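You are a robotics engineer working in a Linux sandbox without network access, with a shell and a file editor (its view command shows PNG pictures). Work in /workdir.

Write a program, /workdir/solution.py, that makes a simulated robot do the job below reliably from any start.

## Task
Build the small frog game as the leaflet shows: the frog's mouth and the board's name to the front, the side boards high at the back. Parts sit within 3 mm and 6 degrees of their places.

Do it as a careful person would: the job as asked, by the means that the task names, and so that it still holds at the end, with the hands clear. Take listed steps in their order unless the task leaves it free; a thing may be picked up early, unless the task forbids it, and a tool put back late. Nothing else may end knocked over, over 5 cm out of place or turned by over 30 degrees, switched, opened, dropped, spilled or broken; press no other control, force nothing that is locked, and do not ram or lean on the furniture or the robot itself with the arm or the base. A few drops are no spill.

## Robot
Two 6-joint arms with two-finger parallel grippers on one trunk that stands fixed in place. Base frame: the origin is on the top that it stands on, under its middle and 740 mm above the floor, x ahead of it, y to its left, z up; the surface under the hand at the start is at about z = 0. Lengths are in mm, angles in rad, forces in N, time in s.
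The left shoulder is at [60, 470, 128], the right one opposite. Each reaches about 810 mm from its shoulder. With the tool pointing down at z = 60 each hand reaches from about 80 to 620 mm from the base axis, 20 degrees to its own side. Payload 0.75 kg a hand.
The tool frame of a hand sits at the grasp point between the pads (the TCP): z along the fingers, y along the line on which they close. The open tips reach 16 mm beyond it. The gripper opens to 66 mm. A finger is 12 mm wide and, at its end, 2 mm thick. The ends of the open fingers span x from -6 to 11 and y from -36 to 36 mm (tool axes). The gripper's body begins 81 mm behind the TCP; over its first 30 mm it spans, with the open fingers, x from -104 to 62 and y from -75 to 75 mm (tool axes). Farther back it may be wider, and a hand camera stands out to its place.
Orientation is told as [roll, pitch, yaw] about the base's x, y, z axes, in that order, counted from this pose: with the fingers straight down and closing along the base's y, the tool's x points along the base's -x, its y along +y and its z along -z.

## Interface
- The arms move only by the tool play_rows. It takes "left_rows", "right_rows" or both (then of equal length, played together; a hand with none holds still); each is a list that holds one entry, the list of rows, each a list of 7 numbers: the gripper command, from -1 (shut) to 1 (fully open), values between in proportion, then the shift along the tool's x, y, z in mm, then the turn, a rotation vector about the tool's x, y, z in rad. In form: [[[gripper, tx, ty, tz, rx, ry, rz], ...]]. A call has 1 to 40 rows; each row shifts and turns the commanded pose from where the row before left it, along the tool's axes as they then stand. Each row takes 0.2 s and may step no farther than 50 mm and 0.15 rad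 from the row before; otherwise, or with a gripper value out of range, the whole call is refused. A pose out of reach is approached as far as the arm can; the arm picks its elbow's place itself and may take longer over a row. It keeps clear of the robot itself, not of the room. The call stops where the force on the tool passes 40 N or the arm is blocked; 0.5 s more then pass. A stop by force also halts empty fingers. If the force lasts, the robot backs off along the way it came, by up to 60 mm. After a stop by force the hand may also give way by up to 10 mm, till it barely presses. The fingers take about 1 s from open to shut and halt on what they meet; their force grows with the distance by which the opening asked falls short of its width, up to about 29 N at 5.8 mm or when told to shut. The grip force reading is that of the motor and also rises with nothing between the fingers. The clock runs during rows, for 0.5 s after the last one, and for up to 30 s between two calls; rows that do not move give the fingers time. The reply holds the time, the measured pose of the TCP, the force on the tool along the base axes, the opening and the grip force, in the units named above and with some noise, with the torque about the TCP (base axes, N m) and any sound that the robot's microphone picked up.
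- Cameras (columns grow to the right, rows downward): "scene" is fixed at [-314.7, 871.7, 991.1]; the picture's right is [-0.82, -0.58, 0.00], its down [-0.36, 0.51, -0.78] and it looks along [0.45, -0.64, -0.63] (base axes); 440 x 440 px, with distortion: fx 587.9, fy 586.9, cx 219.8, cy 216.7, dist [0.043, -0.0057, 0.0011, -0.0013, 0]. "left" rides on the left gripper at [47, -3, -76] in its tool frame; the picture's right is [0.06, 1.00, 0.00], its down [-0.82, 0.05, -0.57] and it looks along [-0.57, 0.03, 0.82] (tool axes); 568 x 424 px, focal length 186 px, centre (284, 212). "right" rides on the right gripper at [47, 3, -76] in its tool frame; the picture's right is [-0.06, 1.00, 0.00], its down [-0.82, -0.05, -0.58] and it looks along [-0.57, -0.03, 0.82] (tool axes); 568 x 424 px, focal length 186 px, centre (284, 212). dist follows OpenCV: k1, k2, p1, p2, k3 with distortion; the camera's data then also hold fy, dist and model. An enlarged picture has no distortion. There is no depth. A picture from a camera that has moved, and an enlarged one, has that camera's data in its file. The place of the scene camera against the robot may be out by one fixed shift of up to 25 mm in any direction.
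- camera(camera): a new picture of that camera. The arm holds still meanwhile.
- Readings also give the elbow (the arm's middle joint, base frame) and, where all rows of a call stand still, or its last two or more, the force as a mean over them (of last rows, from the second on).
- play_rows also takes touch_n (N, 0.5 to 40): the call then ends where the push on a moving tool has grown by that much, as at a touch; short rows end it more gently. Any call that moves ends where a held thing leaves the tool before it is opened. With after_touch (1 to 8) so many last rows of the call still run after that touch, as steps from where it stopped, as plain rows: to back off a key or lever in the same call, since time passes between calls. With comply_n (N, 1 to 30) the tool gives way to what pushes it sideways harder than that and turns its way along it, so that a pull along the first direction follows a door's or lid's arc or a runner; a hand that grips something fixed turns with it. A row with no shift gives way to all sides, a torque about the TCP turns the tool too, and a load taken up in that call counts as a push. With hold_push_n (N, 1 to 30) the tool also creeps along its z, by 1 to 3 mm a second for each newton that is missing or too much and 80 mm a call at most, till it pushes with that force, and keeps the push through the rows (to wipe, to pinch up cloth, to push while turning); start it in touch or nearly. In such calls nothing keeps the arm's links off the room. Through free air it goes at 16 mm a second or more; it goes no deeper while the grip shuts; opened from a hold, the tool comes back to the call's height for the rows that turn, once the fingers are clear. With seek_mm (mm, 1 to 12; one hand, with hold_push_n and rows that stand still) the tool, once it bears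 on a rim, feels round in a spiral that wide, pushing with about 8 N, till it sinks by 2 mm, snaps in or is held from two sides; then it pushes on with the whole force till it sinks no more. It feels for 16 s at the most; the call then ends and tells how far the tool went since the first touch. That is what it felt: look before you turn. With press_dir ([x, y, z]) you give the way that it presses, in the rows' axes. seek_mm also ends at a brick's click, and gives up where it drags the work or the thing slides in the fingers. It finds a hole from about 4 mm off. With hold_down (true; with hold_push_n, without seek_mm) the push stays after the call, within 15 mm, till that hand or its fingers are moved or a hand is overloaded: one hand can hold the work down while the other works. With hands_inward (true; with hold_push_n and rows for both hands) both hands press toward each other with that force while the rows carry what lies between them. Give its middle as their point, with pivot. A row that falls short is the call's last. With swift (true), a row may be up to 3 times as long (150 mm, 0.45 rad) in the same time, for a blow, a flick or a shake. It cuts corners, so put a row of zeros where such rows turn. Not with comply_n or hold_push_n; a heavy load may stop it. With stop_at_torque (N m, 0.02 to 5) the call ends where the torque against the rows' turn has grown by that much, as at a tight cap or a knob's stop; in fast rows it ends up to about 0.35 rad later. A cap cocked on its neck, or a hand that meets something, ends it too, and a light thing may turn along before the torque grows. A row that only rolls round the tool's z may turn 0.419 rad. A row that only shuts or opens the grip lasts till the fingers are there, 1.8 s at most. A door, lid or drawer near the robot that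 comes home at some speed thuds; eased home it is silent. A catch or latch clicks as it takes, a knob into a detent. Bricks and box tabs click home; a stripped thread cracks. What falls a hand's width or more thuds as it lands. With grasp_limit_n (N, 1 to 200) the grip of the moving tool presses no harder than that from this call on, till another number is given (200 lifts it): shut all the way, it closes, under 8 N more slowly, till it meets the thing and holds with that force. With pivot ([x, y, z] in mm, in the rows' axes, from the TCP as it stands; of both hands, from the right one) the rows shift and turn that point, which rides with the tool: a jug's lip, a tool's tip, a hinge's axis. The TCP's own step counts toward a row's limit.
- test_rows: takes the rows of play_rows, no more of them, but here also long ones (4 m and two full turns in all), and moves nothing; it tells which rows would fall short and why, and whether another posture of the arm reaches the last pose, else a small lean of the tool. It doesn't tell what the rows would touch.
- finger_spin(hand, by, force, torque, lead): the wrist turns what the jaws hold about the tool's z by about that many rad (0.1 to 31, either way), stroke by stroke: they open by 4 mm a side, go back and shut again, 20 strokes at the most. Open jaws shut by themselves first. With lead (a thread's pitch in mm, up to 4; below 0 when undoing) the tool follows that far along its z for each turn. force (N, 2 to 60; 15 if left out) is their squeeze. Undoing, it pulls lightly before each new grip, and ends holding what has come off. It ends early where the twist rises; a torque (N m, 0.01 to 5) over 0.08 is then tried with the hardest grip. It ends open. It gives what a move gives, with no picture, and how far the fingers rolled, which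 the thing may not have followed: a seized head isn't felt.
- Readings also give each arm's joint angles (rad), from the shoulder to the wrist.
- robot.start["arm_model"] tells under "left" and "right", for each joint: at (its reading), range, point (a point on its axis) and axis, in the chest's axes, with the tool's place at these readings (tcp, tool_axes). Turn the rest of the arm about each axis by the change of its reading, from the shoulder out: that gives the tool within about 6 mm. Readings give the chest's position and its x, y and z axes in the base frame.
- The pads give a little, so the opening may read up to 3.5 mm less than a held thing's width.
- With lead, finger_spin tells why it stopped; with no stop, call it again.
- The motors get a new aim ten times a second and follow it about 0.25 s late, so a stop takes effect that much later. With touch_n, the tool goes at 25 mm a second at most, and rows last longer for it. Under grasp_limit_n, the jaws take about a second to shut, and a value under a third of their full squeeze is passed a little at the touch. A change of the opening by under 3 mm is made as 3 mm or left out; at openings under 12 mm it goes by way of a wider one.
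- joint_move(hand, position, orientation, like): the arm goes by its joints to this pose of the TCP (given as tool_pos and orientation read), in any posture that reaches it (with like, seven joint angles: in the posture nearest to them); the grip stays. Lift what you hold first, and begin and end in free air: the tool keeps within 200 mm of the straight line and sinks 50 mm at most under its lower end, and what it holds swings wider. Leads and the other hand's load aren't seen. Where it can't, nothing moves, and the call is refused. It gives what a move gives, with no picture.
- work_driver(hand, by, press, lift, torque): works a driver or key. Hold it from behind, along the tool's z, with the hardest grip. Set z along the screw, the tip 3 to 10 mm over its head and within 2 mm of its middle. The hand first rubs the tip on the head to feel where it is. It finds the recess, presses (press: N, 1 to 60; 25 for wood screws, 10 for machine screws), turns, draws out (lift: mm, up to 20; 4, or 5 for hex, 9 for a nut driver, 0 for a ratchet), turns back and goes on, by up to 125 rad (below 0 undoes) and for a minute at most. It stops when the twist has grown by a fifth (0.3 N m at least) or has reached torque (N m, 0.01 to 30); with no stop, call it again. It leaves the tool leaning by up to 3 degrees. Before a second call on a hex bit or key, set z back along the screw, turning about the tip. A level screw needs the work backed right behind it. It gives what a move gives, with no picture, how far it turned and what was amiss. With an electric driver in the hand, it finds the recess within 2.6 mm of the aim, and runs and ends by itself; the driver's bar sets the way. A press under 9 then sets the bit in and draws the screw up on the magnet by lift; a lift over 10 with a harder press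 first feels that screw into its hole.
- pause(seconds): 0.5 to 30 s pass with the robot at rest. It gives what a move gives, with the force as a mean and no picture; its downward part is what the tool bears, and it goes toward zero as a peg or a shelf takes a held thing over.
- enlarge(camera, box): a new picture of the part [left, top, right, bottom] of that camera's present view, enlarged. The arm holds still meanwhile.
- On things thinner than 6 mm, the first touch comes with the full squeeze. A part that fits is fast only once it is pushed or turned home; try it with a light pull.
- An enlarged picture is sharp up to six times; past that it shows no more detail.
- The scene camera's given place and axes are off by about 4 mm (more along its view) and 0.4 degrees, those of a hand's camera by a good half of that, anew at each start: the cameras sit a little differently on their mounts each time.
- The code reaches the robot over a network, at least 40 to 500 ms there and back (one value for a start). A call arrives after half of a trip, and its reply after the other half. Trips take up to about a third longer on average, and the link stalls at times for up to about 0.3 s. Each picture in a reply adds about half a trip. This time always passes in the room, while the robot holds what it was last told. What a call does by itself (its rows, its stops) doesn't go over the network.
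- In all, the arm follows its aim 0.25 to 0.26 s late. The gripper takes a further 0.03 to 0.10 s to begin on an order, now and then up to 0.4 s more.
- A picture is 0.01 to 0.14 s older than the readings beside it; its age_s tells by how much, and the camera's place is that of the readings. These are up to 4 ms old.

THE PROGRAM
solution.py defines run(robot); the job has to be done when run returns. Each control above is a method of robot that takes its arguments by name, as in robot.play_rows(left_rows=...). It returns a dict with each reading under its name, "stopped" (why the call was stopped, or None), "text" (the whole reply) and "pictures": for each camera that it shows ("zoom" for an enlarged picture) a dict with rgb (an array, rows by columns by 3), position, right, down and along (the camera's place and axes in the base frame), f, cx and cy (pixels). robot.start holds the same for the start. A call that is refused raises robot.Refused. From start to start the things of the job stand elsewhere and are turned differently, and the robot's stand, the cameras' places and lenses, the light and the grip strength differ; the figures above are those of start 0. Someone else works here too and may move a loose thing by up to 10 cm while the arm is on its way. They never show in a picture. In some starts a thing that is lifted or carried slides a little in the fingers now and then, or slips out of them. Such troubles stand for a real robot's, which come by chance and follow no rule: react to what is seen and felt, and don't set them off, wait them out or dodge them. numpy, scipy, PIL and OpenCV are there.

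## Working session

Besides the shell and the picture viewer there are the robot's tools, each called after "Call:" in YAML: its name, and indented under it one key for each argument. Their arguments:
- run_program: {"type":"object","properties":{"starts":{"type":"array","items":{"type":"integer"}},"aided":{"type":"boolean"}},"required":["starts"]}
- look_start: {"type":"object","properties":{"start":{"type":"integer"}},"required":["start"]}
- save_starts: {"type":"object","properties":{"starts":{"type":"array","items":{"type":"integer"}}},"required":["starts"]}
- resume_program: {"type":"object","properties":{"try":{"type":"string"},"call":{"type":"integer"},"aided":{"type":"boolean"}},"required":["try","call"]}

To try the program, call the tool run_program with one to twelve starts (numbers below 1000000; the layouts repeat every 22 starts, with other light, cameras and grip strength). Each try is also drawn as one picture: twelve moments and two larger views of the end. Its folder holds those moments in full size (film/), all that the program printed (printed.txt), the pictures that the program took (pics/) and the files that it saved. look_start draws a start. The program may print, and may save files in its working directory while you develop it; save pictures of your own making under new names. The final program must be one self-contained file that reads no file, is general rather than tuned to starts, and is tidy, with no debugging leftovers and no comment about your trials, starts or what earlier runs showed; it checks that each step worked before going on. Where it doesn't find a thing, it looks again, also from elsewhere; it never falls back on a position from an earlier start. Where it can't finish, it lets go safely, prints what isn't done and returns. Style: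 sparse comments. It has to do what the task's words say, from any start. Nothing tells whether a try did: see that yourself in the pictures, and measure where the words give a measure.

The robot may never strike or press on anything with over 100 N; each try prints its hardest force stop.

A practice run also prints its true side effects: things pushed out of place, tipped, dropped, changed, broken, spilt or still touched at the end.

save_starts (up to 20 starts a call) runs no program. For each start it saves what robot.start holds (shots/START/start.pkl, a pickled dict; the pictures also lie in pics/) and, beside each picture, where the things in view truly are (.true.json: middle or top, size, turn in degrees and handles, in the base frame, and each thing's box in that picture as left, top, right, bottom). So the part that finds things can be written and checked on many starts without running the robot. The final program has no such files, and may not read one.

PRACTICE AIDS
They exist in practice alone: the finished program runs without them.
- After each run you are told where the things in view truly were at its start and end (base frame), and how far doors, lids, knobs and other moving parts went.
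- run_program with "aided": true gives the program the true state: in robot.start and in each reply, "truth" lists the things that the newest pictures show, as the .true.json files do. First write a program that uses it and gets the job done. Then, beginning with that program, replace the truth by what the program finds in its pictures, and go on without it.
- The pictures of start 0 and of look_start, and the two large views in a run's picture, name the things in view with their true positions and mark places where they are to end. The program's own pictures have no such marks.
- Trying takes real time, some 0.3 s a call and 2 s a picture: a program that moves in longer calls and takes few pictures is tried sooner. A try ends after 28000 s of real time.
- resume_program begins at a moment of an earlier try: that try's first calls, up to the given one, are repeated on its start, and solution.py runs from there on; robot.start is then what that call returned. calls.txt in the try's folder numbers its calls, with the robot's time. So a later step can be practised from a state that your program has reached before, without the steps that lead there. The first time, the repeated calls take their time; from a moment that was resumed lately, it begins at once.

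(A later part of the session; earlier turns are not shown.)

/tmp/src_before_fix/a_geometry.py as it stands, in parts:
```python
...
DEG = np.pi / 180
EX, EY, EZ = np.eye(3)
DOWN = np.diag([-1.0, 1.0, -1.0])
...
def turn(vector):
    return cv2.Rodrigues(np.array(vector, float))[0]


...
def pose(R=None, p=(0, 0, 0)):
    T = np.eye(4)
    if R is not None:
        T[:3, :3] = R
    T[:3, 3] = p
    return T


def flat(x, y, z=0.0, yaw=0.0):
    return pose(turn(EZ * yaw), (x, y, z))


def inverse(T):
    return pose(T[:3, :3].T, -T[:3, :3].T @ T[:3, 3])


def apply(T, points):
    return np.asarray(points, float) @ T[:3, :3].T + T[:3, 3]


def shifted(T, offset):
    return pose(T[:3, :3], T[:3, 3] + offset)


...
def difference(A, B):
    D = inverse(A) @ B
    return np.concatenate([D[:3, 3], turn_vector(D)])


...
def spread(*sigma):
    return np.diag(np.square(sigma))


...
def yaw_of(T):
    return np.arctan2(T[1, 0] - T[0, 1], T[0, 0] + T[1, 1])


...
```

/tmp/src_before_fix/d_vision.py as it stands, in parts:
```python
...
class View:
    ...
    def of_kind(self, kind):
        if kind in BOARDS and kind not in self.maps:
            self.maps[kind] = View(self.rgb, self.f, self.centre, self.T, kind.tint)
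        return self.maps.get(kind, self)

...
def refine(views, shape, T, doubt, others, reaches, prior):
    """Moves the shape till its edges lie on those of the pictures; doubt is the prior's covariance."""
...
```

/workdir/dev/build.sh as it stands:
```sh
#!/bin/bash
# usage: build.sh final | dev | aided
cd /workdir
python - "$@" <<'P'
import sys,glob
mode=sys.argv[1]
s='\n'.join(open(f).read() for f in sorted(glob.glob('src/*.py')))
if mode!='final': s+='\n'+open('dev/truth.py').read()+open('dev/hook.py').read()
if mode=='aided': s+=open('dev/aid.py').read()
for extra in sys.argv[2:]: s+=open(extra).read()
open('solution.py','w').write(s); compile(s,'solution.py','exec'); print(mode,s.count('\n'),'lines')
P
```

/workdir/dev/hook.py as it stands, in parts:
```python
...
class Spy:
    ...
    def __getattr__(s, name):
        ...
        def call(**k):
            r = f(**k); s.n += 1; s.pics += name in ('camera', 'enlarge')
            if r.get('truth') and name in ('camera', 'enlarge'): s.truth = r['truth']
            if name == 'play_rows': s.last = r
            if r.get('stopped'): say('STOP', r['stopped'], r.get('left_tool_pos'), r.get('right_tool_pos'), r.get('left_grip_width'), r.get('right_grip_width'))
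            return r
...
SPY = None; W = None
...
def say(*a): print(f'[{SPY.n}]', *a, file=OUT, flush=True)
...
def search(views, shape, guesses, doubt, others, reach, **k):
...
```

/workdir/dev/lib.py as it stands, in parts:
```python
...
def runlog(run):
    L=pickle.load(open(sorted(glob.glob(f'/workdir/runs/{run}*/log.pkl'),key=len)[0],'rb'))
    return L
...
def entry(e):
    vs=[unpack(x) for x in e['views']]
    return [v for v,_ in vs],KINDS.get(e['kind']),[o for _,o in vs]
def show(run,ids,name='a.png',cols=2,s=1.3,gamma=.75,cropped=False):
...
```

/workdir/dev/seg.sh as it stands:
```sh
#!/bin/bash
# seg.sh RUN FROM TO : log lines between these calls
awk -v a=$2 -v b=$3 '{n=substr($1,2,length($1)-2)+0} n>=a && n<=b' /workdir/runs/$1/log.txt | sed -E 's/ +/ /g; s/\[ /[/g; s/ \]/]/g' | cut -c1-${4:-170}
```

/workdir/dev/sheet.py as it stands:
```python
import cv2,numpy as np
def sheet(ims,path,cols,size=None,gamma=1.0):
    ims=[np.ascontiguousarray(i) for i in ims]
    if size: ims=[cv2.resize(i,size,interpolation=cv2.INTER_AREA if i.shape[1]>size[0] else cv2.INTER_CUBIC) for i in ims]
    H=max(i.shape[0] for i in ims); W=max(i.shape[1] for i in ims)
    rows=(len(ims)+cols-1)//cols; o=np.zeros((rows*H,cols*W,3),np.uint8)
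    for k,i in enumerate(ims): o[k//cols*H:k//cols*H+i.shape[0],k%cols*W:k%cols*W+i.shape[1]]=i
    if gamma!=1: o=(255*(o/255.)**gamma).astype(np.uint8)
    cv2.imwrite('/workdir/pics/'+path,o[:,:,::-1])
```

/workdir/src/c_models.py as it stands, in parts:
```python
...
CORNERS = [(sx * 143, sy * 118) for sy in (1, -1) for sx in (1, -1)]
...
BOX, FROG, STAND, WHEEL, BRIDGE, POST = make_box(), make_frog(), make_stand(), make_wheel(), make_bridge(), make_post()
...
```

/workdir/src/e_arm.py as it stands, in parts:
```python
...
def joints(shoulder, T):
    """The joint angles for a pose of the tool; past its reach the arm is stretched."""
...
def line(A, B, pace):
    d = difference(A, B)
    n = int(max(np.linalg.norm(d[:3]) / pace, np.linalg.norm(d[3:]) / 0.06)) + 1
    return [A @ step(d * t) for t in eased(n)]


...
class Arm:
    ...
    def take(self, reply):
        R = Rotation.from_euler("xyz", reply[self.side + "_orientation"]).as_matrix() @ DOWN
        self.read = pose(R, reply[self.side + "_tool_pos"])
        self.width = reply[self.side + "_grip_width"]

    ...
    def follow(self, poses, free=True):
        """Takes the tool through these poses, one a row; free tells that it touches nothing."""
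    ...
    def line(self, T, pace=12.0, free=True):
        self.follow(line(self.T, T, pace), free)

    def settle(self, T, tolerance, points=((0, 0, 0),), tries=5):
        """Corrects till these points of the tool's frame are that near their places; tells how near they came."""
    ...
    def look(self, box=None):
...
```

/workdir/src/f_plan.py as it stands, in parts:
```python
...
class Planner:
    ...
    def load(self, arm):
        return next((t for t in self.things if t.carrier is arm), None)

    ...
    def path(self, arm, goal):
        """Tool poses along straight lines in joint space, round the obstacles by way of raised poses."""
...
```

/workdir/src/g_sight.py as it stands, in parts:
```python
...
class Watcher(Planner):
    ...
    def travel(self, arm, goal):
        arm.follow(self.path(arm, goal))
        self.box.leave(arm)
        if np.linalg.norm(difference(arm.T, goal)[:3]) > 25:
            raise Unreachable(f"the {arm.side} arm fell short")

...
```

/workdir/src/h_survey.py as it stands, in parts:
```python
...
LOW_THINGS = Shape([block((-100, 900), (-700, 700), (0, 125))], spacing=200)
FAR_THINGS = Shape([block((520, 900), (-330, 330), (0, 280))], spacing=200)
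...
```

```bash
cd /workdir && dev/seg.sh 027_start0 436 482 160; dev/seg.sh 027_start0 552 563 160; sed -n 94,100p runs/027_start5/log.txt | cut -c1-200; dev/seg.sh 027_start15 330 380 160
```

```text
[436] settle 0.8/1.5
[437] grip right 0 -> 4.9
[439] grip left 30 -> 29.9
[441] travel left [289.8 470. 270.] off [-2.3 1.5 0.2] [-0.4 -1.1 0.6]
[441] PLAN side board right from [319.1 -58.8 200.2] to [267.6 -66.5 70.] tilt 14 cost 0.3 t 868
[443] travel right [246.9 -69.2 198.6] off [-2.6 -2.4 -0.1] [-0.4 -0.2 0.2]
[444] travel left [304.9 114.3 253.8] off [-8.7 3.3 -2.2] [-0.1 -1.6 -2.8]
[445] #123 sight_box box share 0.91 n 156 moved [0.1 -1.7 -0.2] [-0.2 -0.1 -0.1] | vs truth [-1.9 0.5 -0.2] [-0.2 -0.1 0.5]
[446] #124 sight_box box share 0.94 n 266 moved [0.3 0.1 0.1] [-0.1 -0.3 -0.1] | vs truth [-1.6 2.1 0.1] [-0.1 -0.3 0.4]
[448] #125 sight_held side board share 0.95 n 261 moved [-1.8 -2.5 -1.1] [-1.3 -0.5 -0.1] | vs truth [4.5 -0. 0.5] [-1.6 -0.3 0.]
[449] settle 1.9/2.0
[450] #126 sight_box box share 0.96 n 243 moved [0. 0.2 -0.1] [-0. -0.1 -0.] | vs truth [-1.8 2.2 -0.1] [-0. -0.1 0.5]
[452] #127 sight_held side board share 0.94 n 258 moved [-0.1 0.2 0.5] [0.2 -0.1 0.1] | vs truth [4.7 1.3 -0.2] [0.2 -0.2 0.5]
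[456] settle 0.9/1.0
[457] lower 63 at [1.9 -0. 64.2] [0.1 -0.2 0.2] F [0.1 1.3 3.1] w 4.9
[458] lower 51 at [1. 0.6 52.4] [0.1 -0.2 0.1] F [0.1 -0.4 2.7] w 4.9
[460] #128 sight_held side board share 0.93 n 241 moved [3.6 2.4 2.5] [-0.1 -8.4 -0.3] | vs truth [9.8 0.7 16.9] [0.1 -8.7 0.2]
[460] BLOCKED
[461] TROUBLE the side board won't go in t 900
[463] grip left 41.9 -> 41.9
[464] PLAN side board right from [271.8 -62.7 164.5] to [267.4 -66.7 70.] tilt 15 cost 6.0 t 903
[465] travel left [289.8 470. 270.] off [-6. -5.7 -2.4] [1.7 -0.6 3.2]
[466] travel right [250. -67.3 199.8] off [1.7 0.2 1.5] [0.2 0.3 -0.3]
[467] travel left [309.4 112.4 253.2] off [-8. 5.8 0.5] [-0.1 -2. -2.6]
[468] #129 sight_box box share 0.89 n 205 moved [-0.5 -0.6 -0.5] [-0.1 -0.2 0.1] | vs truth [-2.3 1.4 -0.5] [-0.1 -0.2 0.6]
[469] #130 sight_box box share 0.95 n 270 moved [0.1 0.1 0.2] [-0. -0.2 -0.1] | vs truth [-1.8 2. 0.2] [-0. -0.2 0.4]
[471] #131 sight_held side board share 0.91 n 262 moved [-0.5 -0.1 0.2] [0.1 -0.2 0.1] | vs truth [4.4 0.5 1.2] [0.3 -0.3 1.]
[472] settle 1.9/2.0
[473] #132 sight_box box share 0.96 n 242 moved [0. -0. 0.2] [0.1 -0.1 -0.1] | vs truth [-1.9 1.9 0.2] [0.1 -0.1 0.4]
[475] #133 sight_held side board share 0.96 n 261 moved [0.3 0. -0.] [0. -0. 0.] | vs truth [4.3 1.7 1.] [0.4 -0.3 0.3]
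[477] settle 0.6/1.0
[478] lower 63 at [-0.1 0.1 61.5] [-0.3 -0.1 -0.] F [-0.2 -0.2 2.1] w 4.9
[479] lower 51 at [0.3 0.3 50.6] [-0.3 0.3 0.] F [-1.2 -0.9 5.3] w 4.9
[481] #134 sight_held side board share 0.86 n 225 moved [3.7 2.3 2.5] [-1. -9.8 -0.1] | vs truth [10.1 0.2 18.1] [-1.3 -9.6 0.4]
[481] BLOCKED
[482] TROUBLE the side board won't go in t 928
[552] PLAN side board right from [270.6 -65.4 163.5] to [267.3 -66.8 70.] tilt 23 cost 11.7 t 1022
[553] travel left [289.8 470. 270.] off [-6.5 -5.9 -1.1] [1.9 -0.5 3.5]
[554] travel right [256.9 -66. 199.6] off [-1.2 1.7 -2.2] [0.2 0.4 -0.]
[555] travel left [307.7 110.4 256.9] off [-8.1 6.7 -0.3] [-0.3 -1.7 -2.3]
[556] #153 sight_box box share 0.89 n 316 moved [0.2 -0. -0.1] [0.1 -0. -0.] | vs truth [-1.6 1.9 -0.1] [0.1 -0. 0.5]
[557] #154 sight_box box share 0.72 n 61 moved [-0.1 -0.2 0.4] [-0. 0.1 -0.1] | vs truth [-1.8 1.6 0.4] [-0. 0.1 0.4]
[559] #155 sight_held side board share 0.93 n 198 moved [0.1 0.1 0.1] [0.2 0.1 -0.5] | vs truth [4.4 0.4 0.7] [0.3 -0.1 1.]
[560] settle 1.5/2.0
[561] #156 sight_box box share 0.55 n 30 moved [-0.2 0.3 -0.1] [0.1 0.2 0.] | vs truth [-1.9 2.1 -0.1] [0.1 0.2 0.5]
[561] TROUBLE the box isn't where it was t 1037
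[563] grip left 66.0 -> 65.8
[53]   #24 tile left [394.5  47.9 259.8] []
[54]  travel left [391.9 176.3 303.2] off [ 2.1 -2.6  0.2] [-0.   0.1  0.4]
[55]   #25 tile left [387.2 147.  387.8] []
[57]  travel left [412.6  46.5 185.1] off [ 0.1 -2.  -0.7] [ 0.3 -0.1 -0.3]
[58]   #26 tile left [449.7  67.9 264.8] []
[58]     ADMIT bridge share 0.71 n 138 fill 0.63 [ 440.2 -118.2    0.6] | vs truth [274.5  22.4   0.6] [ 0.9  0.2 26.3]
[59]  travel left [289.9 469.9 270. ] off [-1.1  2.  -6.4] [ 0.  -1.2  0.5]
[330] #104 inspect post share 0.93 n 122 moved [-0.1 -0.3 -0.5] [-0.5 -0.3 -0.5] | vs truth [3.1 -1.4 -0.5] [-0.5 -0.3 0.2]
[330] inspected post turned -0.5 [([220.0, -172.0, 105.0], -94.0, 0)]
[330] PLAN name board left from [263.1 275.8 5.5] to [460.5 -41.2 70.] tilt 40 cost 10.4 t 660
[331] travel right [290. -469.9 270.] off [-2.2 -1.2 -0.8] [0. -0.2 0.3]
[332] travel left [163.5 295.9 135.7] off [-1.8 -8.4 -1.7] [-1.5 -0.7 0.1]
[333] #105 sight_standing name board share 0.39 n 195 moved [-56.8 -3.4 -0.2] [-0.7 -0. -1.3] | vs truth [-61.9 -2.2 -0.5] [-1.7 0.1 -2.5]
[333] #106 sight_standing name board share 0.83 n 103 moved [3.5 -10.6 0.8] [-4.3 -0. -0.3] | vs truth [-1.7 -10.6 0.4] [-5.3 0.2 -1.4]
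[336] settle 0.5/2.0
[339] settle 0.5/1.5
[340] grip left 0 -> 5.4
[343] travel left [463.7 15.2 247.2] off [-12.5 -6.9 19.8] [-0.2 -2.7 -3.8]
[344] travel right [349.4 -46.2 321.4] off [6. 5.7 0.9] [-0.3 0.3 -0.9]
[345] #107 sight_box box share 0.98 n 145 moved [-0.3 -1.1 -0.8] [0.6 -0.2 -0.] | vs truth [-0.5 -4.4 -0.8] [0.6 -0.2 -0.2]
[346] #108 sight_box box share 0.91 n 225 moved [0.1 -0.4 0.8] [0.4 0.3 -0.1] | vs truth [-0.1 -4. 0.8] [0.4 0.3 -0.3]
[348] #109 sight_held name board share 0.87 n 324 moved [2.1 1.7 3.4] [0.3 -0.5 0.2] | vs truth [-1.7 -4.4 5.8] [-2.4 2.1 -0.1]
[350] settle 1.0/2.0
[351] #110 sight_box box share 0.92 n 229 moved [0.2 0.3 0.2] [0.1 0. -0.] | vs truth [0.1 -3.4 0.2] [0.1 0. -0.2]
[353] #111 sight_held name board share 0.82 n 322 moved [3.7 0.1 3.5] [-0. -3.4 0.2] | vs truth [2.8 -2.7 8.5] [-0.3 -3.4 -0.1]
[355] settle 1.4/2.0
[356] #112 sight_box box share 0.92 n 238 moved [0.3 0.2 -0.] [-0.1 0.1 -0.2] | vs truth [0.1 -3.6 -0.] [-0.1 0.1 -0.3]
[358] #113 sight_held name board share 0.84 n 322 moved [0. -0. -0.1] [0. 0.1 -0.] | vs truth [0.6 -1.7 1.3] [0.5 -0.1 -0.2]
[362] settle 2.0/1.0
[363] lower 63 at [-0.1 -0.2 59.9] [-0.4 -0.1 -0.2] F [7.1 -4.3 1.8] w 5.4
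[364] lower 51 at [-1.5 0.4 48.] [-0.1 0. 0.3] F [6.6 -4.4 -0.1] w 5.4
[366] #114 sight_held name board share 0.90 n 336 moved [1.3 -0.6 -1.9] [0.8 -0.1 -0.] | vs truth [0.2 -2. 0.1] [0.7 -0.1 0.]
[367] lower 39 at [-2.3 0.3 35.6] [-0.2 0.3 0.3] F [6. -5.3 0.4] w 5.4
[368] lower 27 at [-1.7 0. 24.5] [0.3 -0. 0.1] F [6.5 -4.3 0.5] w 5.4
[369] lower 15 at [-2.4 -0.4 12.8] [0.4 0.1 0.1] F [4.1 -3.5 1.] w 5.4
[370] lower 3 at [-2.3 0.2 2.] [0.4 -0. 0.3] F [3.7 -3.5 3.2] w 5.4
[371] lower -4 at [-1.7 1.2 2.4] [0.8 -0.6 0.6] F [3.8 -0.1 6.5] w 5.4
[373] grip left 18 -> 18.4
[375] #115 sight_box box share 0.99 n 93 moved [-0.2 -0. -0.] [-0.1 -0.2 -0.1] | vs truth [-0.3 -2.7 -0.] [-0.1 -0.2 -0.3]
[376] #116 inspect name board share 0.86 n 227 moved [1. 0.2 1.2] [1.9 0.6 -0.1] | vs truth [2.4 -1.6 1.2] [1.9 0.6 -0.3]
[376] inspected name board turned 0.0 [([462.0, -40.0, 124.0], -93.0, 1)]
[376] PLAN side board left from [259.4 232.3 6.] to [320. 0. 200.] tilt 15 cost 16.8 handover t 731
[377] travel right [290. -469.9 270.] off [0.5 -2. -3.5] [0.5 -0.7 0.8]
[378] travel left [345.2 215.6 115.6] off [4. 0.9 -4.3] [0.8 -0.5 0.9]
[379] #117 sight_standing side board share 0.42 n 89 moved [-8.2 -16.5 -0.] [0.2 -0.2 -1.7] | vs truth [-7.2 3.3 -0.2] [1.1 -0.3 -1.7]
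[379] #118 sight_standing side board share 1.00 n 100 moved [-3.6 -13.9 -1.6] [9.9 -0.4 -0.1] | vs truth [-2.6 5.9 -1.7] [10.8 -0.5 -0.1]
[379] TROUBLE the side board has moved t 744
```

```bash
cd /workdir && python - <<'E'
import sys; sys.path.insert(0,'dev')
from lib import *
show('027_start0',[127,128],s=1.5,cols=2)
L=runlog('027_start0')
for i in (112,120,127,128,133,134): print(i,[(t['name'],t['centre'],t['yaw'],t['tilt']) for t in L[i]['truth'] if 'post' in t['name'] or 'board' in t['name'] or 'box' in t['name']])
print(L[127]['truth'][0])
E
cat dev/truth.py
```

```text
112 [('frog game box', [247.0, 73.0, 44.0], -83.0, 0), ('grooved corner post', [381.0, -55.0, 105.0], 7.0, 0), ('grooved corner post', [146.0, -83.0, 105.0], -83.0, 0), ('grooved corner post', [347.0, 229.0, 105.0], -83.0, 0), ('grooved corner post', [113.0, 202.0, 105.0], -173.0, 0), ('green name board', [311.0, 398.0, 60.0], 20.0, 0), ('red side board', [328.0, 353.0, 40.0], 20.0, 0), ('red side board', [344.0, 308.0, 40.0], 20.0, 0), ('wooden board holder', [328.0, 353.0, 10.0], -70.0, 0)]
120 [('frog game box', [247.0, 73.0, 44.0], -83.0, 0), ('grooved corner post', [380.0, -55.0, 105.0], 12.0, 0), ('grooved corner post', [146.0, -83.0, 105.0], -83.0, 0), ('grooved corner post', [347.0, 230.0, 105.0], -83.0, 0), ('grooved corner post', [113.0, 202.0, 105.0], -173.0, 0), ('green name board', [362.0, 88.0, 124.0], -83.0, 0), ('red side board', [328.0, 352.0, 40.0], 20.0, 0), ('red side board', [344.0, 307.0, 40.0], 20.0, 0), ('wooden board holder', [328.0, 352.0, 10.0], -70.0, 0)]
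127 [('frog game box', [247.0, 73.0, 44.0], -83.0, 0), ('grooved corner post', [380.0, -55.0, 105.0], 12.0, 0), ('grooved corner post', [146.0, -83.0, 105.0], -83.0, 0), ('grooved corner post', [347.0, 230.0, 105.0], -83.0, 0), ('grooved corner post', [113.0, 202.0, 105.0], -173.0, 0), ('green name board', [362.0, 88.0, 124.0], -83.0, 0), ('red side board', [265.0, -67.0, 184.0], 7.0, 1), ('red side board', [344.0, 306.0, 40.0], 20.0, 0), ('wooden board holder', [328.0, 351.0, 10.0], -70.0, 0)]
128 [('frog game box', [247.0, 73.0, 44.0], -83.0, 0), ('grooved corner post', [381.0, -55.0, 105.0], 12.0, 0), ('grooved corner post', [145.0, -83.0, 106.0], -83.0, 3), ('grooved corner post', [347.0, 230.0, 105.0], -83.0, 0), ('grooved corner post', [113.0, 202.0, 105.0], -173.0, 0), ('green name board', [362.0, 88.0, 124.0], -83.0, 0), ('red side board', [262.0, -65.0, 158.0], 7.0, 9), ('red side board', [344.0, 306.0, 40.0], 20.0, 0), ('wooden board holder', [328.0, 351.0, 10.0], -70.0, 0)]
133 [('frog game box', [247.0, 73.0, 44.0], -83.0, 0), ('grooved corner post', [381.0, -55.0, 105.0], 12.0, 0), ('grooved corner post', [147.0, -83.0, 105.0], -82.0, 0), ('grooved corner post', [347.0, 230.0, 105.0], -83.0, 0), ('grooved corner post', [113.0, 202.0, 105.0], -173.0, 0), ('green name board', [362.0, 88.0, 124.0], -83.0, 0), ('red side board', [265.0, -66.0, 189.0], 7.0, 1), ('red side board', [344.0, 306.0, 40.0], 20.0, 0), ('wooden board holder', [328.0, 351.0, 10.0], -70.0, 0)]
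134 [('frog game box', [247.0, 73.0, 44.0], -83.0, 0), ('grooved corner post', [381.0, -54.0, 105.0], 11.0, 1), ('grooved corner post', [146.0, -81.0, 106.0], -81.0, 3), ('grooved corner post', [347.0, 230.0, 105.0], -83.0, 0), ('grooved corner post', [113.0, 202.0, 105.0], -173.0, 0), ('green name board', [363.0, 89.0, 124.0], -83.0, 1), ('red side board', [261.0, -65.0, 156.0], 7.0, 10), ('red side board', [344.0, 306.0, 40.0], 20.0, 0), ('wooden board holder', [328.0, 351.0, 10.0], -70.0, 0)]
{'name': 'frog game box', 'centre': [247.0, 73.0, 44.0], 'size': [320.0, 270.0, 88.0], 'yaw': -83.0, 'tilt': 0, 'foot_top_z': [0.0, 88.0]}
def truth_things(ts):
    out=[]
    for t in ts:
        for key,k in (('game box',BOX),('iron frog',FROG),('stand',STAND),('wheel',WHEEL),('bridge',BRIDGE),('post',POST),('name',NAME),('side',SIDE),('holder',HOLDER),('game leaflet',LEAFLET)):
            if key in t['name']:
                out.append((k,flat(*t['centre'][:2],70 if k is BOX else t['foot_top_z'][0],t['yaw']*DEG+(np.pi/2 if k is HOLDER else 0))@flat(0,5 if k is FROG else 0)))
    return out
```

View /workdir/pics/a.png

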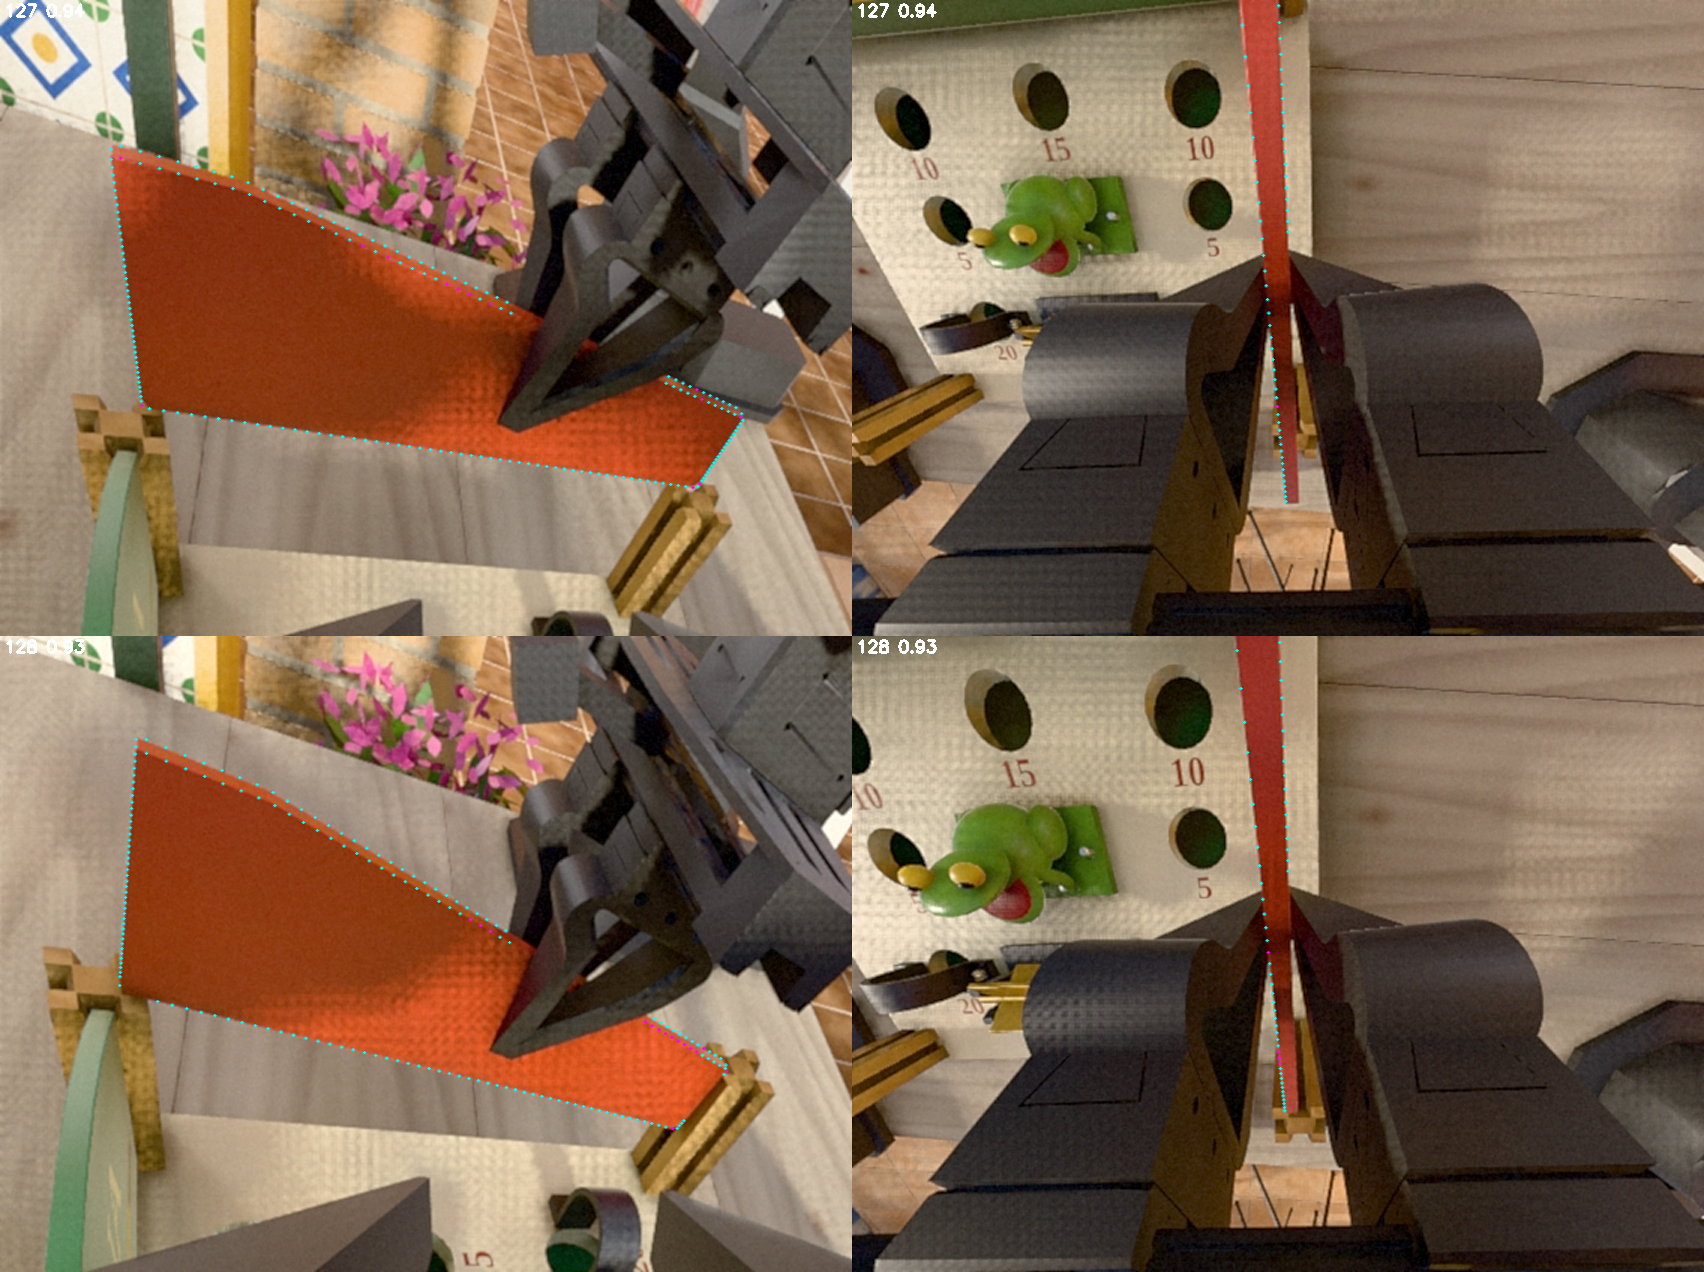

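```bash
cd /workdir && cat > /tmp/t_post.py <<'E'
import sys; sys.path.insert(0,'/workdir/dev')
from lib import *
run=sys.argv[1]; L=runlog(run)
box=None
for i in range(int(sys.argv[2]),int(sys.argv[3])):
    e=L[i]
    if e['tag']=='sight_box': box=e['fit']; print(i,'box',box[:3,3],round(yaw_of(box)/DEG,2))
    if e['tag']=='sight_held' and box is not None:
        vs,k,oth=entry(e)
        print(i,'board ends in box frame',[apply(inverse(box)@e['fit'],p).round(1) for p in k.ends])
        for j,(v,o) in enumerate(zip(vs,oth)):
            f=refine([v.of_kind(k)],k.shape,e['fit'],spread(3,3,3,.03,.03,.03),[o],(3,2,2),e['fit'])
            print('   view',j,'alone',[apply(inverse(box)@f.T,p).round(1) for p in k.ends],'%.2f'%f.share)
            for x,y in CORNERS:
                T=box@flat(x,y); oo=[a for a in o if not (len(a[0].solids)==1 and np.linalg.norm(a[1][:3,3]-T[:3,3])<10)]+[(k.bulk,e['fit'],1)]
                f=search([v],POST.shape,[T@flat(0,0,0,a) for a in (0,.08,-.08)],spread(2,2,.3,.005,.005,.1),[oo],5)
                if f.count>30: print('      post',x,y,'%.2f'%f.share,f.count,difference(T,f.T)[:3].round(1),round(difference(T,f.T)[5]/DEG,1))
E
python /tmp/t_post.py 027_start0 123 135
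```

```text
123 box [247.23  74.97  69.84] -82.55
124 box [248.88  74.85  70.11] -82.61
125 board ends in box frame [array([ 140.9, -112.7,   97.1]), array([142.2, 105.3,  98.4])]
   view 0 alone [array([ 141.1, -112.7,   96.9]), array([142.6, 105.3,  98.4])] 0.92
      post 143 118 0.89 197 [-1.4  0.4 -0.2] 5.1
      post 143 -118 0.89 334 [-1.2  1.1 -0.3] -1.1
   view 1 alone [array([ 140.4, -112.6,   96.5]), array([141.6, 105.3,  98.5])] 0.98
126 box [248.93  75.08  69.89] -82.54
127 board ends in box frame [array([ 142. , -106.8,   79.3]), array([141.8, 111.2,  79.9])]
   view 0 alone [array([ 142.2, -106.8,   79.1]), array([142.8, 111.2,  79.4])] 0.93
      post 143 118 0.90 185 [-0.5  0.2 -0.1] 5.2
      post 143 -118 0.90 298 [-0.6  0.5 -0.2] -1.1
   view 1 alone [array([ 141.5, -106.7,   78.8]), array([141.6, 111.3,  80. ])] 1.00
128 board ends in box frame [array([ 139.6, -103.2,   38.3]), array([140.6, 112.3,  71.1])]
   view 0 alone [array([ 140.6, -103.3,   37.5]), array([142.4, 112.3,  69.8])] 0.93
      post 143 118 0.90 165 [-0.1  0.4 -0.1] 5.3
      post 143 -118 0.82 256 [ 0.8 -0.8  0.1] -0.4
   view 1 alone [array([ 139.4, -103.2,   38.2]), array([140.5, 112.3,  71.1])] 0.93
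      post 143 -118 0.70 58 [ 0.7 -2.3  0.1] 0.2
129 box [248.15  75.47  69.52] -82.45
130 box [248.78  74.98  70.18] -82.55
131 board ends in box frame [array([ 140.7, -106.6,   99. ]), array([138.6, 111.4, 100.3])]
   view 0 alone [array([ 141.3, -106.6,   98.8]), array([139.1, 111.4, 100.1])] 0.93
      post 143 118 0.87 197 [-0.4 -0.  -0.2] 5.2
      post 143 -118 0.90 367 [-0.2  0.8 -0.3] 0.5
   view 1 alone [array([ 140.4, -106.2,   97.9]), array([138.7, 111.8,  98. ])] 0.98
132 box [248.67  75.09  70.19] -82.55
133 board ends in box frame [array([ 140.1, -106.6,   84.3]), array([140.7, 111.4,  85. ])]
   view 0 alone [array([ 140.3, -106.6,   84.1]), array([141.7, 111.4,  84.4])] 0.95
      post 143 118 0.88 193 [-0.5  0.4 -0.1] 5.2
      post 143 -118 0.89 328 [-0.   0.9 -0.2] 0.3
   view 1 alone [array([ 139.9, -106.4,   83.4]), array([140.8, 111.6,  83.4])] 1.00
134 board ends in box frame [array([ 140.6, -103.3,   34.8]), array([140.3, 111.8,  70.7])]
   view 0 alone [array([ 143.3, -103. ,   32.8]), array([142. , 111.9,  69.1])] 0.91
      post 143 118 0.93 153 [-0.6  0.7 -0.1] 4.8
      post 143 -118 0.81 281 [-1.5  1.6 -0.1] 0.6
   view 1 alone [array([ 139.5, -103.1,   34.5]), array([138.2, 112. ,  69.9])] 0.98
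      post 143 -118 0.60 35 [-1.3  0.3 -0. ] -5.4
```

```bash
cd /workdir && grep -h "TROUBLE" runs/027*/log.txt runs/024*/log.txt | sed -E 's/\[[0-9]+\] //; s/ t [0-9]+//' | cut -c1-70 | sort | uniq -c | sort -rn; grep -H "won't go in" runs/027*/log.txt | cut -c1-90; echo; grep -h "ADMIT" runs/027*/log.txt runs/024*/log.txt | python -c "
import sys,re,collections,numpy as np
D=collections.defaultdict(list)
for l in sys.stdin:
    m=re.search(r'ADMIT (.*) share (\S+) n (\d+) fill (\S+)',l); t=re.search(r'truth \[(.*?)\]',l)
    off=np.hypot(*[float(x) for x in t[1].split()][:2]) if t else 999
    if off>15: print('FALSE?',l[:140].strip())
    else: D[m[1]].append([float(x) for x in m.groups()[1:]])
for k,v in D.items(): v=np.array(v); print(k,len(v),np.percentile(v,[0,5,20,50],axis=0).T.round(2).tolist())
"
```

```text
     42 TROUBLE that grasp is too near the robot
     14 TROUBLE no way to bring the bridge to its seat
     13 TROUBLE no way to bring the side board to its seat
     13 TROUBLE no way to bring the paddle wheel to its seat
      9 TROUBLE the board isn't seen in the hand
      7 TROUBLE the box isn't where it was
      7 TROUBLE no free way for the right arm
      6 TROUBLE the side board won't go in
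      5 TROUBLE the right arm fell short
      5 TROUBLE the paddle wheel won't go in
      5 TROUBLE the name board isn't seen in the hand
      5 TROUBLE the frog won't go in
      4 TROUBLE the side board has moved
      4 TROUBLE the bridge has shifted in the hand
      4 TROUBLE not found: side board
      4 TROUBLE not found: post
      3 TROUBLE the post won't go in
      3 TROUBLE the post has shifted in the hand
      3 TROUBLE the name board won't go in
      3 TROUBLE not found: mill stand
      3 TROUBLE not found: bridge
      2 TROUBLE the mill stand won't go in
      2 TROUBLE the frog isn't where it was
      2 TROUBLE stopped in row 11 (right hand): the held thing left the tool; 
      2 TROUBLE not found: frog
      1 TROUBLE the side board isn't where it was
      1 TROUBLE the paddle wheel has shifted in the hand
      1 TROUBLE the mill stand isn't where it was
      1 TROUBLE the left arm fell short
      1 TROUBLE the frog has shifted in the hand
      1 TROUBLE the bridge isn't where it was
      1 TROUBLE the bridge isn't seen in the hand
      1 TROUBLE stopped in row 9 (right hand): the held thing left the tool; t
      1 TROUBLE stopped in row 7 (right hand): the held thing left the tool; t
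      1 TROUBLE stopped in row 5 (right hand): the held thing left the tool; t
      1 TROUBLE stopped in row 5 (left hand): the held thing left the tool; th
      1 TROUBLE stopped in row 15 (right hand): the held thing left the tool; 
      1 TROUBLE not found: mill stand, side board
runs/027_start0/log.txt:[104] TROUBLE the frog won't go in t 288
runs/027_start0/log.txt:[461] TROUBLE the side board won't go in t 900
runs/027_start0/log.txt:[482] TROUBLE the side board won't go in t 928
runs/027_start0/log.txt:[505] TROUBLE the side board won't go in t 956
runs/027_start0/log.txt:[526] TROUBLE the side board won't go in t 982
runs/027_start0/log.txt:[549] TROUBLE the side board won't go in t 1019
runs/027_start14/log.txt:[85] TROUBLE the frog won't go in t 333
runs/027_start14/log.txt:[192] TROUBLE the paddle wheel won't go in t 562
runs/027_start14/log.txt:[214] TROUBLE the paddle wheel won't go in t 627
runs/027_start14/log.txt:[235] TROUBLE the paddle wheel won't go in t 686
runs/027_start14/log.txt:[257] TROUBLE the paddle wheel won't go in t 751
runs/027_start14/log.txt:[279] TROUBLE the paddle wheel won't go in t 810
runs/027_start14/log.txt:[576] TROUBLE the name board won't go in t 1371
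runs/027_start19/log.txt:[540] TROUBLE the post won't go in t 1160
runs/027_start3/log.txt:[414] TROUBLE the name board won't go in t 819
runs/027_start8/log.txt:[130] TROUBLE the frog won't go in t 438

FALSE? [58]     ADMIT bridge share 0.71 n 138 fill 0.63 [ 440.2 -118.2    0.6] | vs truth [274.5  22.4   0.6] [ 0.9  0.2 26.3]
frog 27 [[0.74, 0.74, 0.77, 0.81], [335.0, 336.0, 345.4, 387.0], [0.72, 0.75, 0.77, 0.81]]
post 98 [[0.69, 0.77, 0.82, 0.88], [125.0, 135.55, 222.0, 258.0], [0.48, 0.58, 0.85, 0.94]]
mill stand 27 [[0.7, 0.73, 0.75, 0.82], [341.0, 404.8, 422.8, 491.0], [0.5, 0.54, 0.71, 0.81]]
side board 48 [[0.8, 0.8, 0.83, 0.86], [161.0, 204.0, 204.4, 205.0], [0.73, 0.77, 0.9, 0.93]]
name board 25 [[0.84, 0.87, 0.93, 0.97], [277.0, 297.0, 297.0, 298.0], [0.65, 0.67, 0.72, 0.81]]
bridge 48 [[0.69, 0.7, 0.72, 0.78], [135.0, 148.35, 196.2, 231.0], [0.49, 0.69, 0.77, 0.85]]
paddle wheel 24 [[0.68, 0.72, 0.76, 0.82], [160.0, 167.15, 196.2, 205.5], [0.77, 0.91, 0.96, 0.99]]
```

```bash
cd /workdir && cat > /tmp/t_dr.py <<'E'
import sys; sys.path.insert(0,'/workdir/dev')
from lib import *
import re
for run in sorted(glob.glob('/workdir/runs/027_*')):
    L=pickle.load(open(run+'/log.pkl','rb'))
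    for i in range(1,len(L)):
        a,b=L[i-1],L[i]
        if a['tag']==b['tag']=='sight_held' and a['kind']==b['kind'] and len(b['views'])==2 and b['call']>a['call']:
            pred=b['views'][1]['T']@inverse(a['views'][1]['T'])@a['fit']
            d1=difference(b['guesses'][0],pred); d2=difference(pred,b['fit'])
            print(run[-8:],i,b['kind'],'arm drift',d1[:3].round(1),(d1[3:]/DEG).round(1),' in hand',d2[:3].round(1),(d2[3:]/DEG).round(1), 'grasp x %.0f'%apply(inverse(a['fit'])@a['views'][1]['T'],(0,-5,89))[0])
E
python /tmp/t_dr.py
```

```text
7_start0 118 name board arm drift [ 0.3 -2.2 -0.2] [-0.1 -0.  -0. ]  in hand [-0.5 -0.   0.1] [-0.   0.1 -0. ] grasp x 3
7_start0 128 side board arm drift [0.8 2.4 0. ] [-0.1  0.  -0. ]  in hand [2.9 0.  2.4] [ 0.  -8.4 -0.3] grasp x -21
7_start0 134 side board arm drift [ 1.1  2.8 -0.1] [-0.  0.  0.]  in hand [ 2.6 -0.5  2.6] [-1.  -9.9 -0.1] grasp x -19
7_start0 140 side board arm drift [ 1.   2.4 -0.2] [-0.1  0.   0. ]  in hand [ 2.4 -0.2  2.2] [-0.7 -9.2 -0.1] grasp x -16
7_start0 146 side board arm drift [ 1.   2.5 -0. ] [-0.1  0.   0. ]  in hand [ 2.3 -2.1  0.5] [ 1.1 -8.5  0.4] grasp x -14
7_start0 152 side board arm drift [ 0.7  2.5 -0.1] [-0.1 -0.   0. ]  in hand [ 2.  -0.1  1.4] [-0.4 -6.6  0.2] grasp x -11
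7_start1 102 name board arm drift [1.5 0.5 0.5] [-0.2 -0.  -0. ]  in hand [ 0.3 -0.1  0.2] [-0.  -0.1 -0. ] grasp x -35
7_start1 112 side board arm drift [-2.4 -0.4 -0.7] [-0.1  0.2  0. ]  in hand [ 0.1 -0.3 -0.1] [-0.4 -0.1 -0. ] grasp x -22
7_start1 121 side board arm drift [ 2.2 -0.6  0.2] [-0.2  0.2 -0.1]  in hand [ 0.  0. -0.] [ 0.1 -0.   0.1] grasp x 35
_start14 162 name board arm drift [-0.8 -1.  -0. ] [ 0.1 -0.2  0.1]  in hand [-9.5 -1.   1.3] [-0.6  6.9  0.2] grasp x 4
_start14 169 name board arm drift [-0.9 -0.9  0. ] [ 0.1 -0.2  0.1]  in hand [-0.3  0.1  0.1] [0.1 0.1 0. ] grasp x 3
_start14 180 side board arm drift [ 0.4  0.2 -0.5] [-0.  -0.1 -0. ]  in hand [-0.2  0.2 -0.4] [ 0.1  0.1 -0. ] grasp x -16
_start14 190 side board arm drift [-2.2  0.1 -0. ] [-0.  -0.1  0.1]  in hand [-0.4 -0.1  0.3] [-0.1 -0.  -0. ] grasp x 45
_start15 114 name board arm drift [ 1.  -1.9 -0.3] [-0.1 -0.  -0.2]  in hand [ 0.3  1.4 -1.5] [ 0.9 -0.   0.1] grasp x -58
_start16 111 name board arm drift [ 0.  -0.2 -0.2] [-0.1 -0.1 -0. ]  in hand [-0.3 -0.1  0.2] [ 0.   0.3 -0. ] grasp x -21
_start16 120 side board arm drift [ 1.8  0.7 -0.3] [-0.1 -0.1 -0.1]  in hand [ 0.1 -0.1 -0.4] [-0.2 -0.1 -0.1] grasp x 35
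_start16 129 side board arm drift [ 1.9  0.8 -0.2] [-0.1 -0.1  0. ]  in hand [-0.1  0.   0.2] [0.2 0.1 0. ] grasp x 42
_start17 229 name board arm drift [ 2.2  1.3 -0.1] [-0.1 -0.2 -0. ]  in hand [-0.   0.2 -0.3] [ 0.1 -0.2  0.1] grasp x 59
_start17 239 side board arm drift [0.8 1.2 0.5] [-0.1  0.1  0. ]  in hand [-0.   0.3 -0.5] [ 0.1 -0.2 -0.2] grasp x 5
_start17 248 side board arm drift [-1.5  0.6  0.3] [-0.1 -0.   0. ]  in hand [ 0.2  0.2 -0.6] [0.1 0.1 0. ] grasp x 17
_start19 201 name board arm drift [-0.1  0.4 -0. ] [-0.  0.  0.]  in hand [-0.1  0.2 -0.1] [0.1 0.1 0.1] grasp x -23
_start19 210 side board arm drift [ 1.1 -0.4 -0.4] [ 0.1 -0.   0. ]  in hand [ 0.2  0.  -0.2] [-0.  -0.2  0.2] grasp x 44
_start19 224 side board arm drift [-1.2  0.5 -0.6] [-0.   0.   0.1]  in hand [-0.1 -0.   0.1] [-0.  0. -0.] grasp x -37
7_start2 115 name board arm drift [ 0.2 -1.6  0.4] [ 0.   0.1 -0.1]  in hand [ 0.3 -0.  -0. ] [ 0.1 -0.1 -0.2] grasp x -35
7_start2 125 side board arm drift [ 2.1 -0.2 -0.2] [-0.   0.1  0.1]  in hand [-0.  -0.3  0. ] [-0.2 -0.2 -0. ] grasp x -20
7_start2 135 side board arm drift [-0.4  0.1  0.2] [-0.  -0.  -0.1]  in hand [-0.   0.2 -0.1] [0.2 0.1 0.1] grasp x 38
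7_start3 129 name board arm drift [ 0.5 -0.7 -0.2] [0.1 0.1 0.1]  in hand [-11.2  -0.   -1. ] [ 0.   9.1 -0.1] grasp x -15
7_start3 135 name board arm drift [ 0.9 -0.6  0.4] [ 0.1  0.1 -0. ]  in hand [ 0.3 -0.1 -0.1] [-0.1  0.   0. ] grasp x -18
7_start3 146 side board arm drift [2.  1.  0.5] [ 0.1 -0.1  0. ]  in hand [ 0.3 -0.3 -0. ] [-0.4 -0.1 -0. ] grasp x -19
7_start3 155 side board arm drift [-1.8 -0.7 -0.4] [ 0.  -0.1  0.1]  in hand [-0.1  0.2  0.4] [ 0.2 -0.1  0.1] grasp x 39
7_start8 127 name board arm drift [-1.5 -1.1 -0.2] [-0.1 -0.1 -0. ]  in hand [ 0.1 -0.2  0.3] [ 0.  -0.2 -0. ] grasp x -76
7_start8 137 side board arm drift [ 0.6 -3.  -1.2] [-0.3  0.2 -0.1]  in hand [ 0.3 -0.4  0.8] [-0.2 -0.4  0. ] grasp x -19
7_start8 149 side board arm drift [-0.3  0.3 -0.6] [-0. -0.  0.]  in hand [ 0.3 -0.   0.1] [0.1 0.2 0.2] grasp x 70
```

```bash
cd /workdir && cat > dev/x_creep.py <<'E'

def main(W):
    arm = W.arms[1]; R = SPY
    W.unseen = [(LOW_THINGS, np.eye(4)), (FAR_THINGS, np.eye(4))]; W.things = []
    def rd(reply):
        return pose(Rotation.from_euler("xyz", reply["right_orientation"]).as_matrix() @ DOWN, reply["right_tool_pos"])
    def report(tag):
        a = arm.read.copy(); qa = arm.q; t0 = SPY.last['time']
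        lead = (joints(arm.shoulder, arm.command) - qa) * 1e3
        arm.look([200, 150, 300, 225]); b = arm.read.copy()
        r = R.pause(seconds=0.5); c = rd(r)
        r = R.pause(seconds=3); d = rd(r); arm.take(r)
        say(tag, 'pic', (b - a)[:3, 3], 'p.5', (c - a)[:3, 3], 'p3', (d - a)[:3, 3], 'lead', lead, 'dq pic', (joints(arm.shoulder, b) - qa) * 1e3, 'dq p3', (arm.q - qa) * 1e3)
    for p in ((260, -66, 230), (330, -300, 230)):
        T = pose(turn(EY * -0.25) @ DOWN, p)
        W.travel(arm, T); report('travel')
        arm.settle(T, 1); report('settle')
        for k in range(1, 4):
            arm.follow(line(shifted(T, -10 * (k - 1) * EZ), shifted(T, -10 * k * EZ), 3), free=False); report('down')
        for d in ((4, 0, 0), (0, 4, 0), (-4, 0, 0), (0, -4, 0)):
            arm.follow(line(arm.T, shifted(arm.T, d), 6)); report(str(d))
E
dev/build.sh dev dev/x_creep.py
```

```text
dev 1949 lines
```

Call:
run_program:
  starts: [0]
  aided: true

```text
start 0: the program ran to its end; ended at 64 s after 41 calls; force stops 0; side effects: none; picture: runs/028_start0/film.png
truly, at the start (base frame, mm): frog game box middle [247.0, 73.0, 44.0], turned -83.0 degrees; grooved corner post middle [391.0, -274.0, 35.0], turned 93.0 degrees; grooved corner post middle [294.0, -349.0, 35.0], turned -101.0 degrees; grooved corner post middle [347.0, -326.0, 35.0], turned 46.0 degrees; grooved corner post middle [49.0, -306.0, 35.0], turned -89.0 degrees; green name board middle [311.0, 398.0, 60.0], turned 20.0 degrees; red side board middle [328.0, 353.0, 40.0], turned 20.0 degrees; red side board middle [344.0, 308.0, 40.0], turned 20.0 degrees; green iron frog middle [303.0, -185.0, 30.0], turned -58.0 degrees; black mill stand middle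 [467.0, -374.0, 22.0], turned 150.0 degrees; brass paddle wheel middle [477.0, -235.0, 15.0], turned -145.0 degrees; black iron bridge middle [170.0, -218.0, 19.0], turned 119.0 degrees; black iron bridge middle [165.0, -360.0, 19.0], turned 20.0 degrees; frog game leaflet middle [591.0, 104.0, 133.0], turned -85.0 degrees; wooden board holder middle [328.0, 353.0, 10.0], turned -70.0 degrees
truly, at the end (base frame, mm): frog game box middle [247.0, 73.0, 44.0], turned -83.0 degrees; grooved corner post middle [391.0, -274.0, 35.0], turned 93.0 degrees; grooved corner post middle [294.0, -349.0, 35.0], turned -101.0 degrees; grooved corner post middle [347.0, -326.0, 35.0], turned 46.0 degrees; grooved corner post middle [49.0, -306.0, 35.0], turned -89.0 degrees; green name board middle [311.0, 398.0, 60.0], turned 20.0 degrees; red side board middle [328.0, 353.0, 40.0], turned 20.0 degrees; red side board middle [344.0, 308.0, 40.0], turned 20.0 degrees; green iron frog middle [303.0, -185.0, 30.0], turned -58.0 degrees; black mill stand middle [467.0, -374.0, 22.0], turned 150.0 degrees; brass paddle wheel middle [477.0, -235.0, 15.0], turned -145.0 degrees; black iron bridge middle [170.0, -218.0, 19.0], turned 119.0 degrees; black iron bridge middle [165.0, -360.0, 19.0], turned 20.0 degrees; frog game leaflet middle [591.0, 104.0, 133.0], turned -85.0 degrees; wooden board holder middle [328.0, 353.0, 10.0], turned -70.0 degrees
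cent call last):
  File "solution.py", line 1923, in run
    try: main(W)
         ~~~~^^^
  File "solution.py", line 1944, in main
    W.travel(arm, T); report('travel')
    ~~~~~~~~^^^^^^^^
  File "solution.py", line 1862, in g
    r = f(s, *a, **k)
  File "solution.py", line 1210, in travel
    raise Unreachable(f"the {arm.side} arm fell short")
<run_path>.Unreachable: the right arm fell short

calls 41 pics 9 real 39 cpu 2
```

```bash
cd /workdir && grep " pic " runs/028_start0/log.txt | sed -E 's/ +/ /g; s/\[ /[/g; s/ \]/]/g'
```

```text
[4] travel pic [0.2 0.4 -0.4] p.5 [0.9 1.1 -0.2] p3 [1. 1.5 -0.1] lead [-9.9 -0.9 -9.2 -14.1 -22.7 21.1] dq pic [0.2 1.6 -0.9 -1. -0.5 1.] dq p3 [1.1 5.3 -6.6 -4.8 -0.1 2.]
[12] settle pic [0.1 0. -0.3] p.5 [0.1 0. -0.2] p3 [0.5 0.1 -0.9] lead [-50.9 -6.3 12.7 -10.5 -29. 17.8] dq pic [-0.2 0.5 0.2 -0. -0.1 0.5] dq p3 [-0.7 4. -3. -0.5 3.1 0.5]
[16] down pic [-0.2 -0.1 -0.2] p.5 [-0.1 -0.1 -0.2] p3 [-0.5 -0.5 -0.4] lead [-31.2 -33.3 26.5 -10.5 -27.9 24.1] dq pic [-0.4 -1. 2. 1.6 -1.7 -1.5] dq p3 [0.9 -1.4 3.3 -0.6 -0.2 -0.6]
[20] down pic [0.3 -0. -0.2] p.5 [0.1 0. -0.4] p3 [0.5 -0.4 -1.1] lead [-37.8 9.1 28.5 -6.2 -22.6 18.3] dq pic [-1.5 0. 0.4 1.8 -1.2 -1.8] dq p3 [-2. 1. 1.8 1.4 -0.7 -1.3]
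[24] down pic [-0.1 0.2 -0.2] p.5 [0. -0.1 -0.2] p3 [-0.1 -0.1 -0.7] lead [-25.9 9.1 58.2 -8.4 -53.5 27.3] dq pic [0.1 -0.4 1. 0.6 -1.5 -0.2] dq p3 [0.5 0.8 1.1 -0.8 0.1 1.]
[28] (4, 0, 0) pic [-0. -0.1 -0.] p.5 [0.2 0.3 0.4] p3 [0.6 0.7 0.7] lead [-52.8 -22.9 37.6 -15.7 -68.5 41.8] dq pic [0. -1.2 2. -0.1 -2. 0.7] dq p3 [-0.4 0.4 -2.6 -0.6 -2. 1.]
[32] (0, 4, 0) pic [-0. -0.1 -0.] p.5 [-0.1 0.1 0.4] p3 [0. 0.8 1.] lead [-30.1 -21.2 37.4 -14.7 -68.8 37.3] dq pic [-0.7 0.7 -1.3 1.6 1.9 -1.4] dq p3 [0.5 2.5 -7. 0.3 3.6 -0.6]
[36] (-4, 0, 0) pic [-0.2 0.1 0.4] p.5 [-0.6 0.3 1.4] p3 [-1. 0.4 2.4] lead [-26.9 -61.7 44.8 -16.5 -71.9 44.7] dq pic [0.1 -1.3 0.4 0.8 -1. 0.5] dq p3 [2.7 -4.4 -1.2 -0.7 -0.8 4.3]
[40] (0, -4, 0) pic [-0.2 -0.5 0.5] p.5 [-0.3 -0.6 0.8] p3 [-0.6 -0.9 1.3] lead [-53.2 -62.6 59.1 -15.6 -65.9 39.3] dq pic [-0.6 -2.3 1.4 1.7 0.3 -0.7] dq p3 [-0.6 -4.4 1.6 2.6 1.4 -1.1]
```

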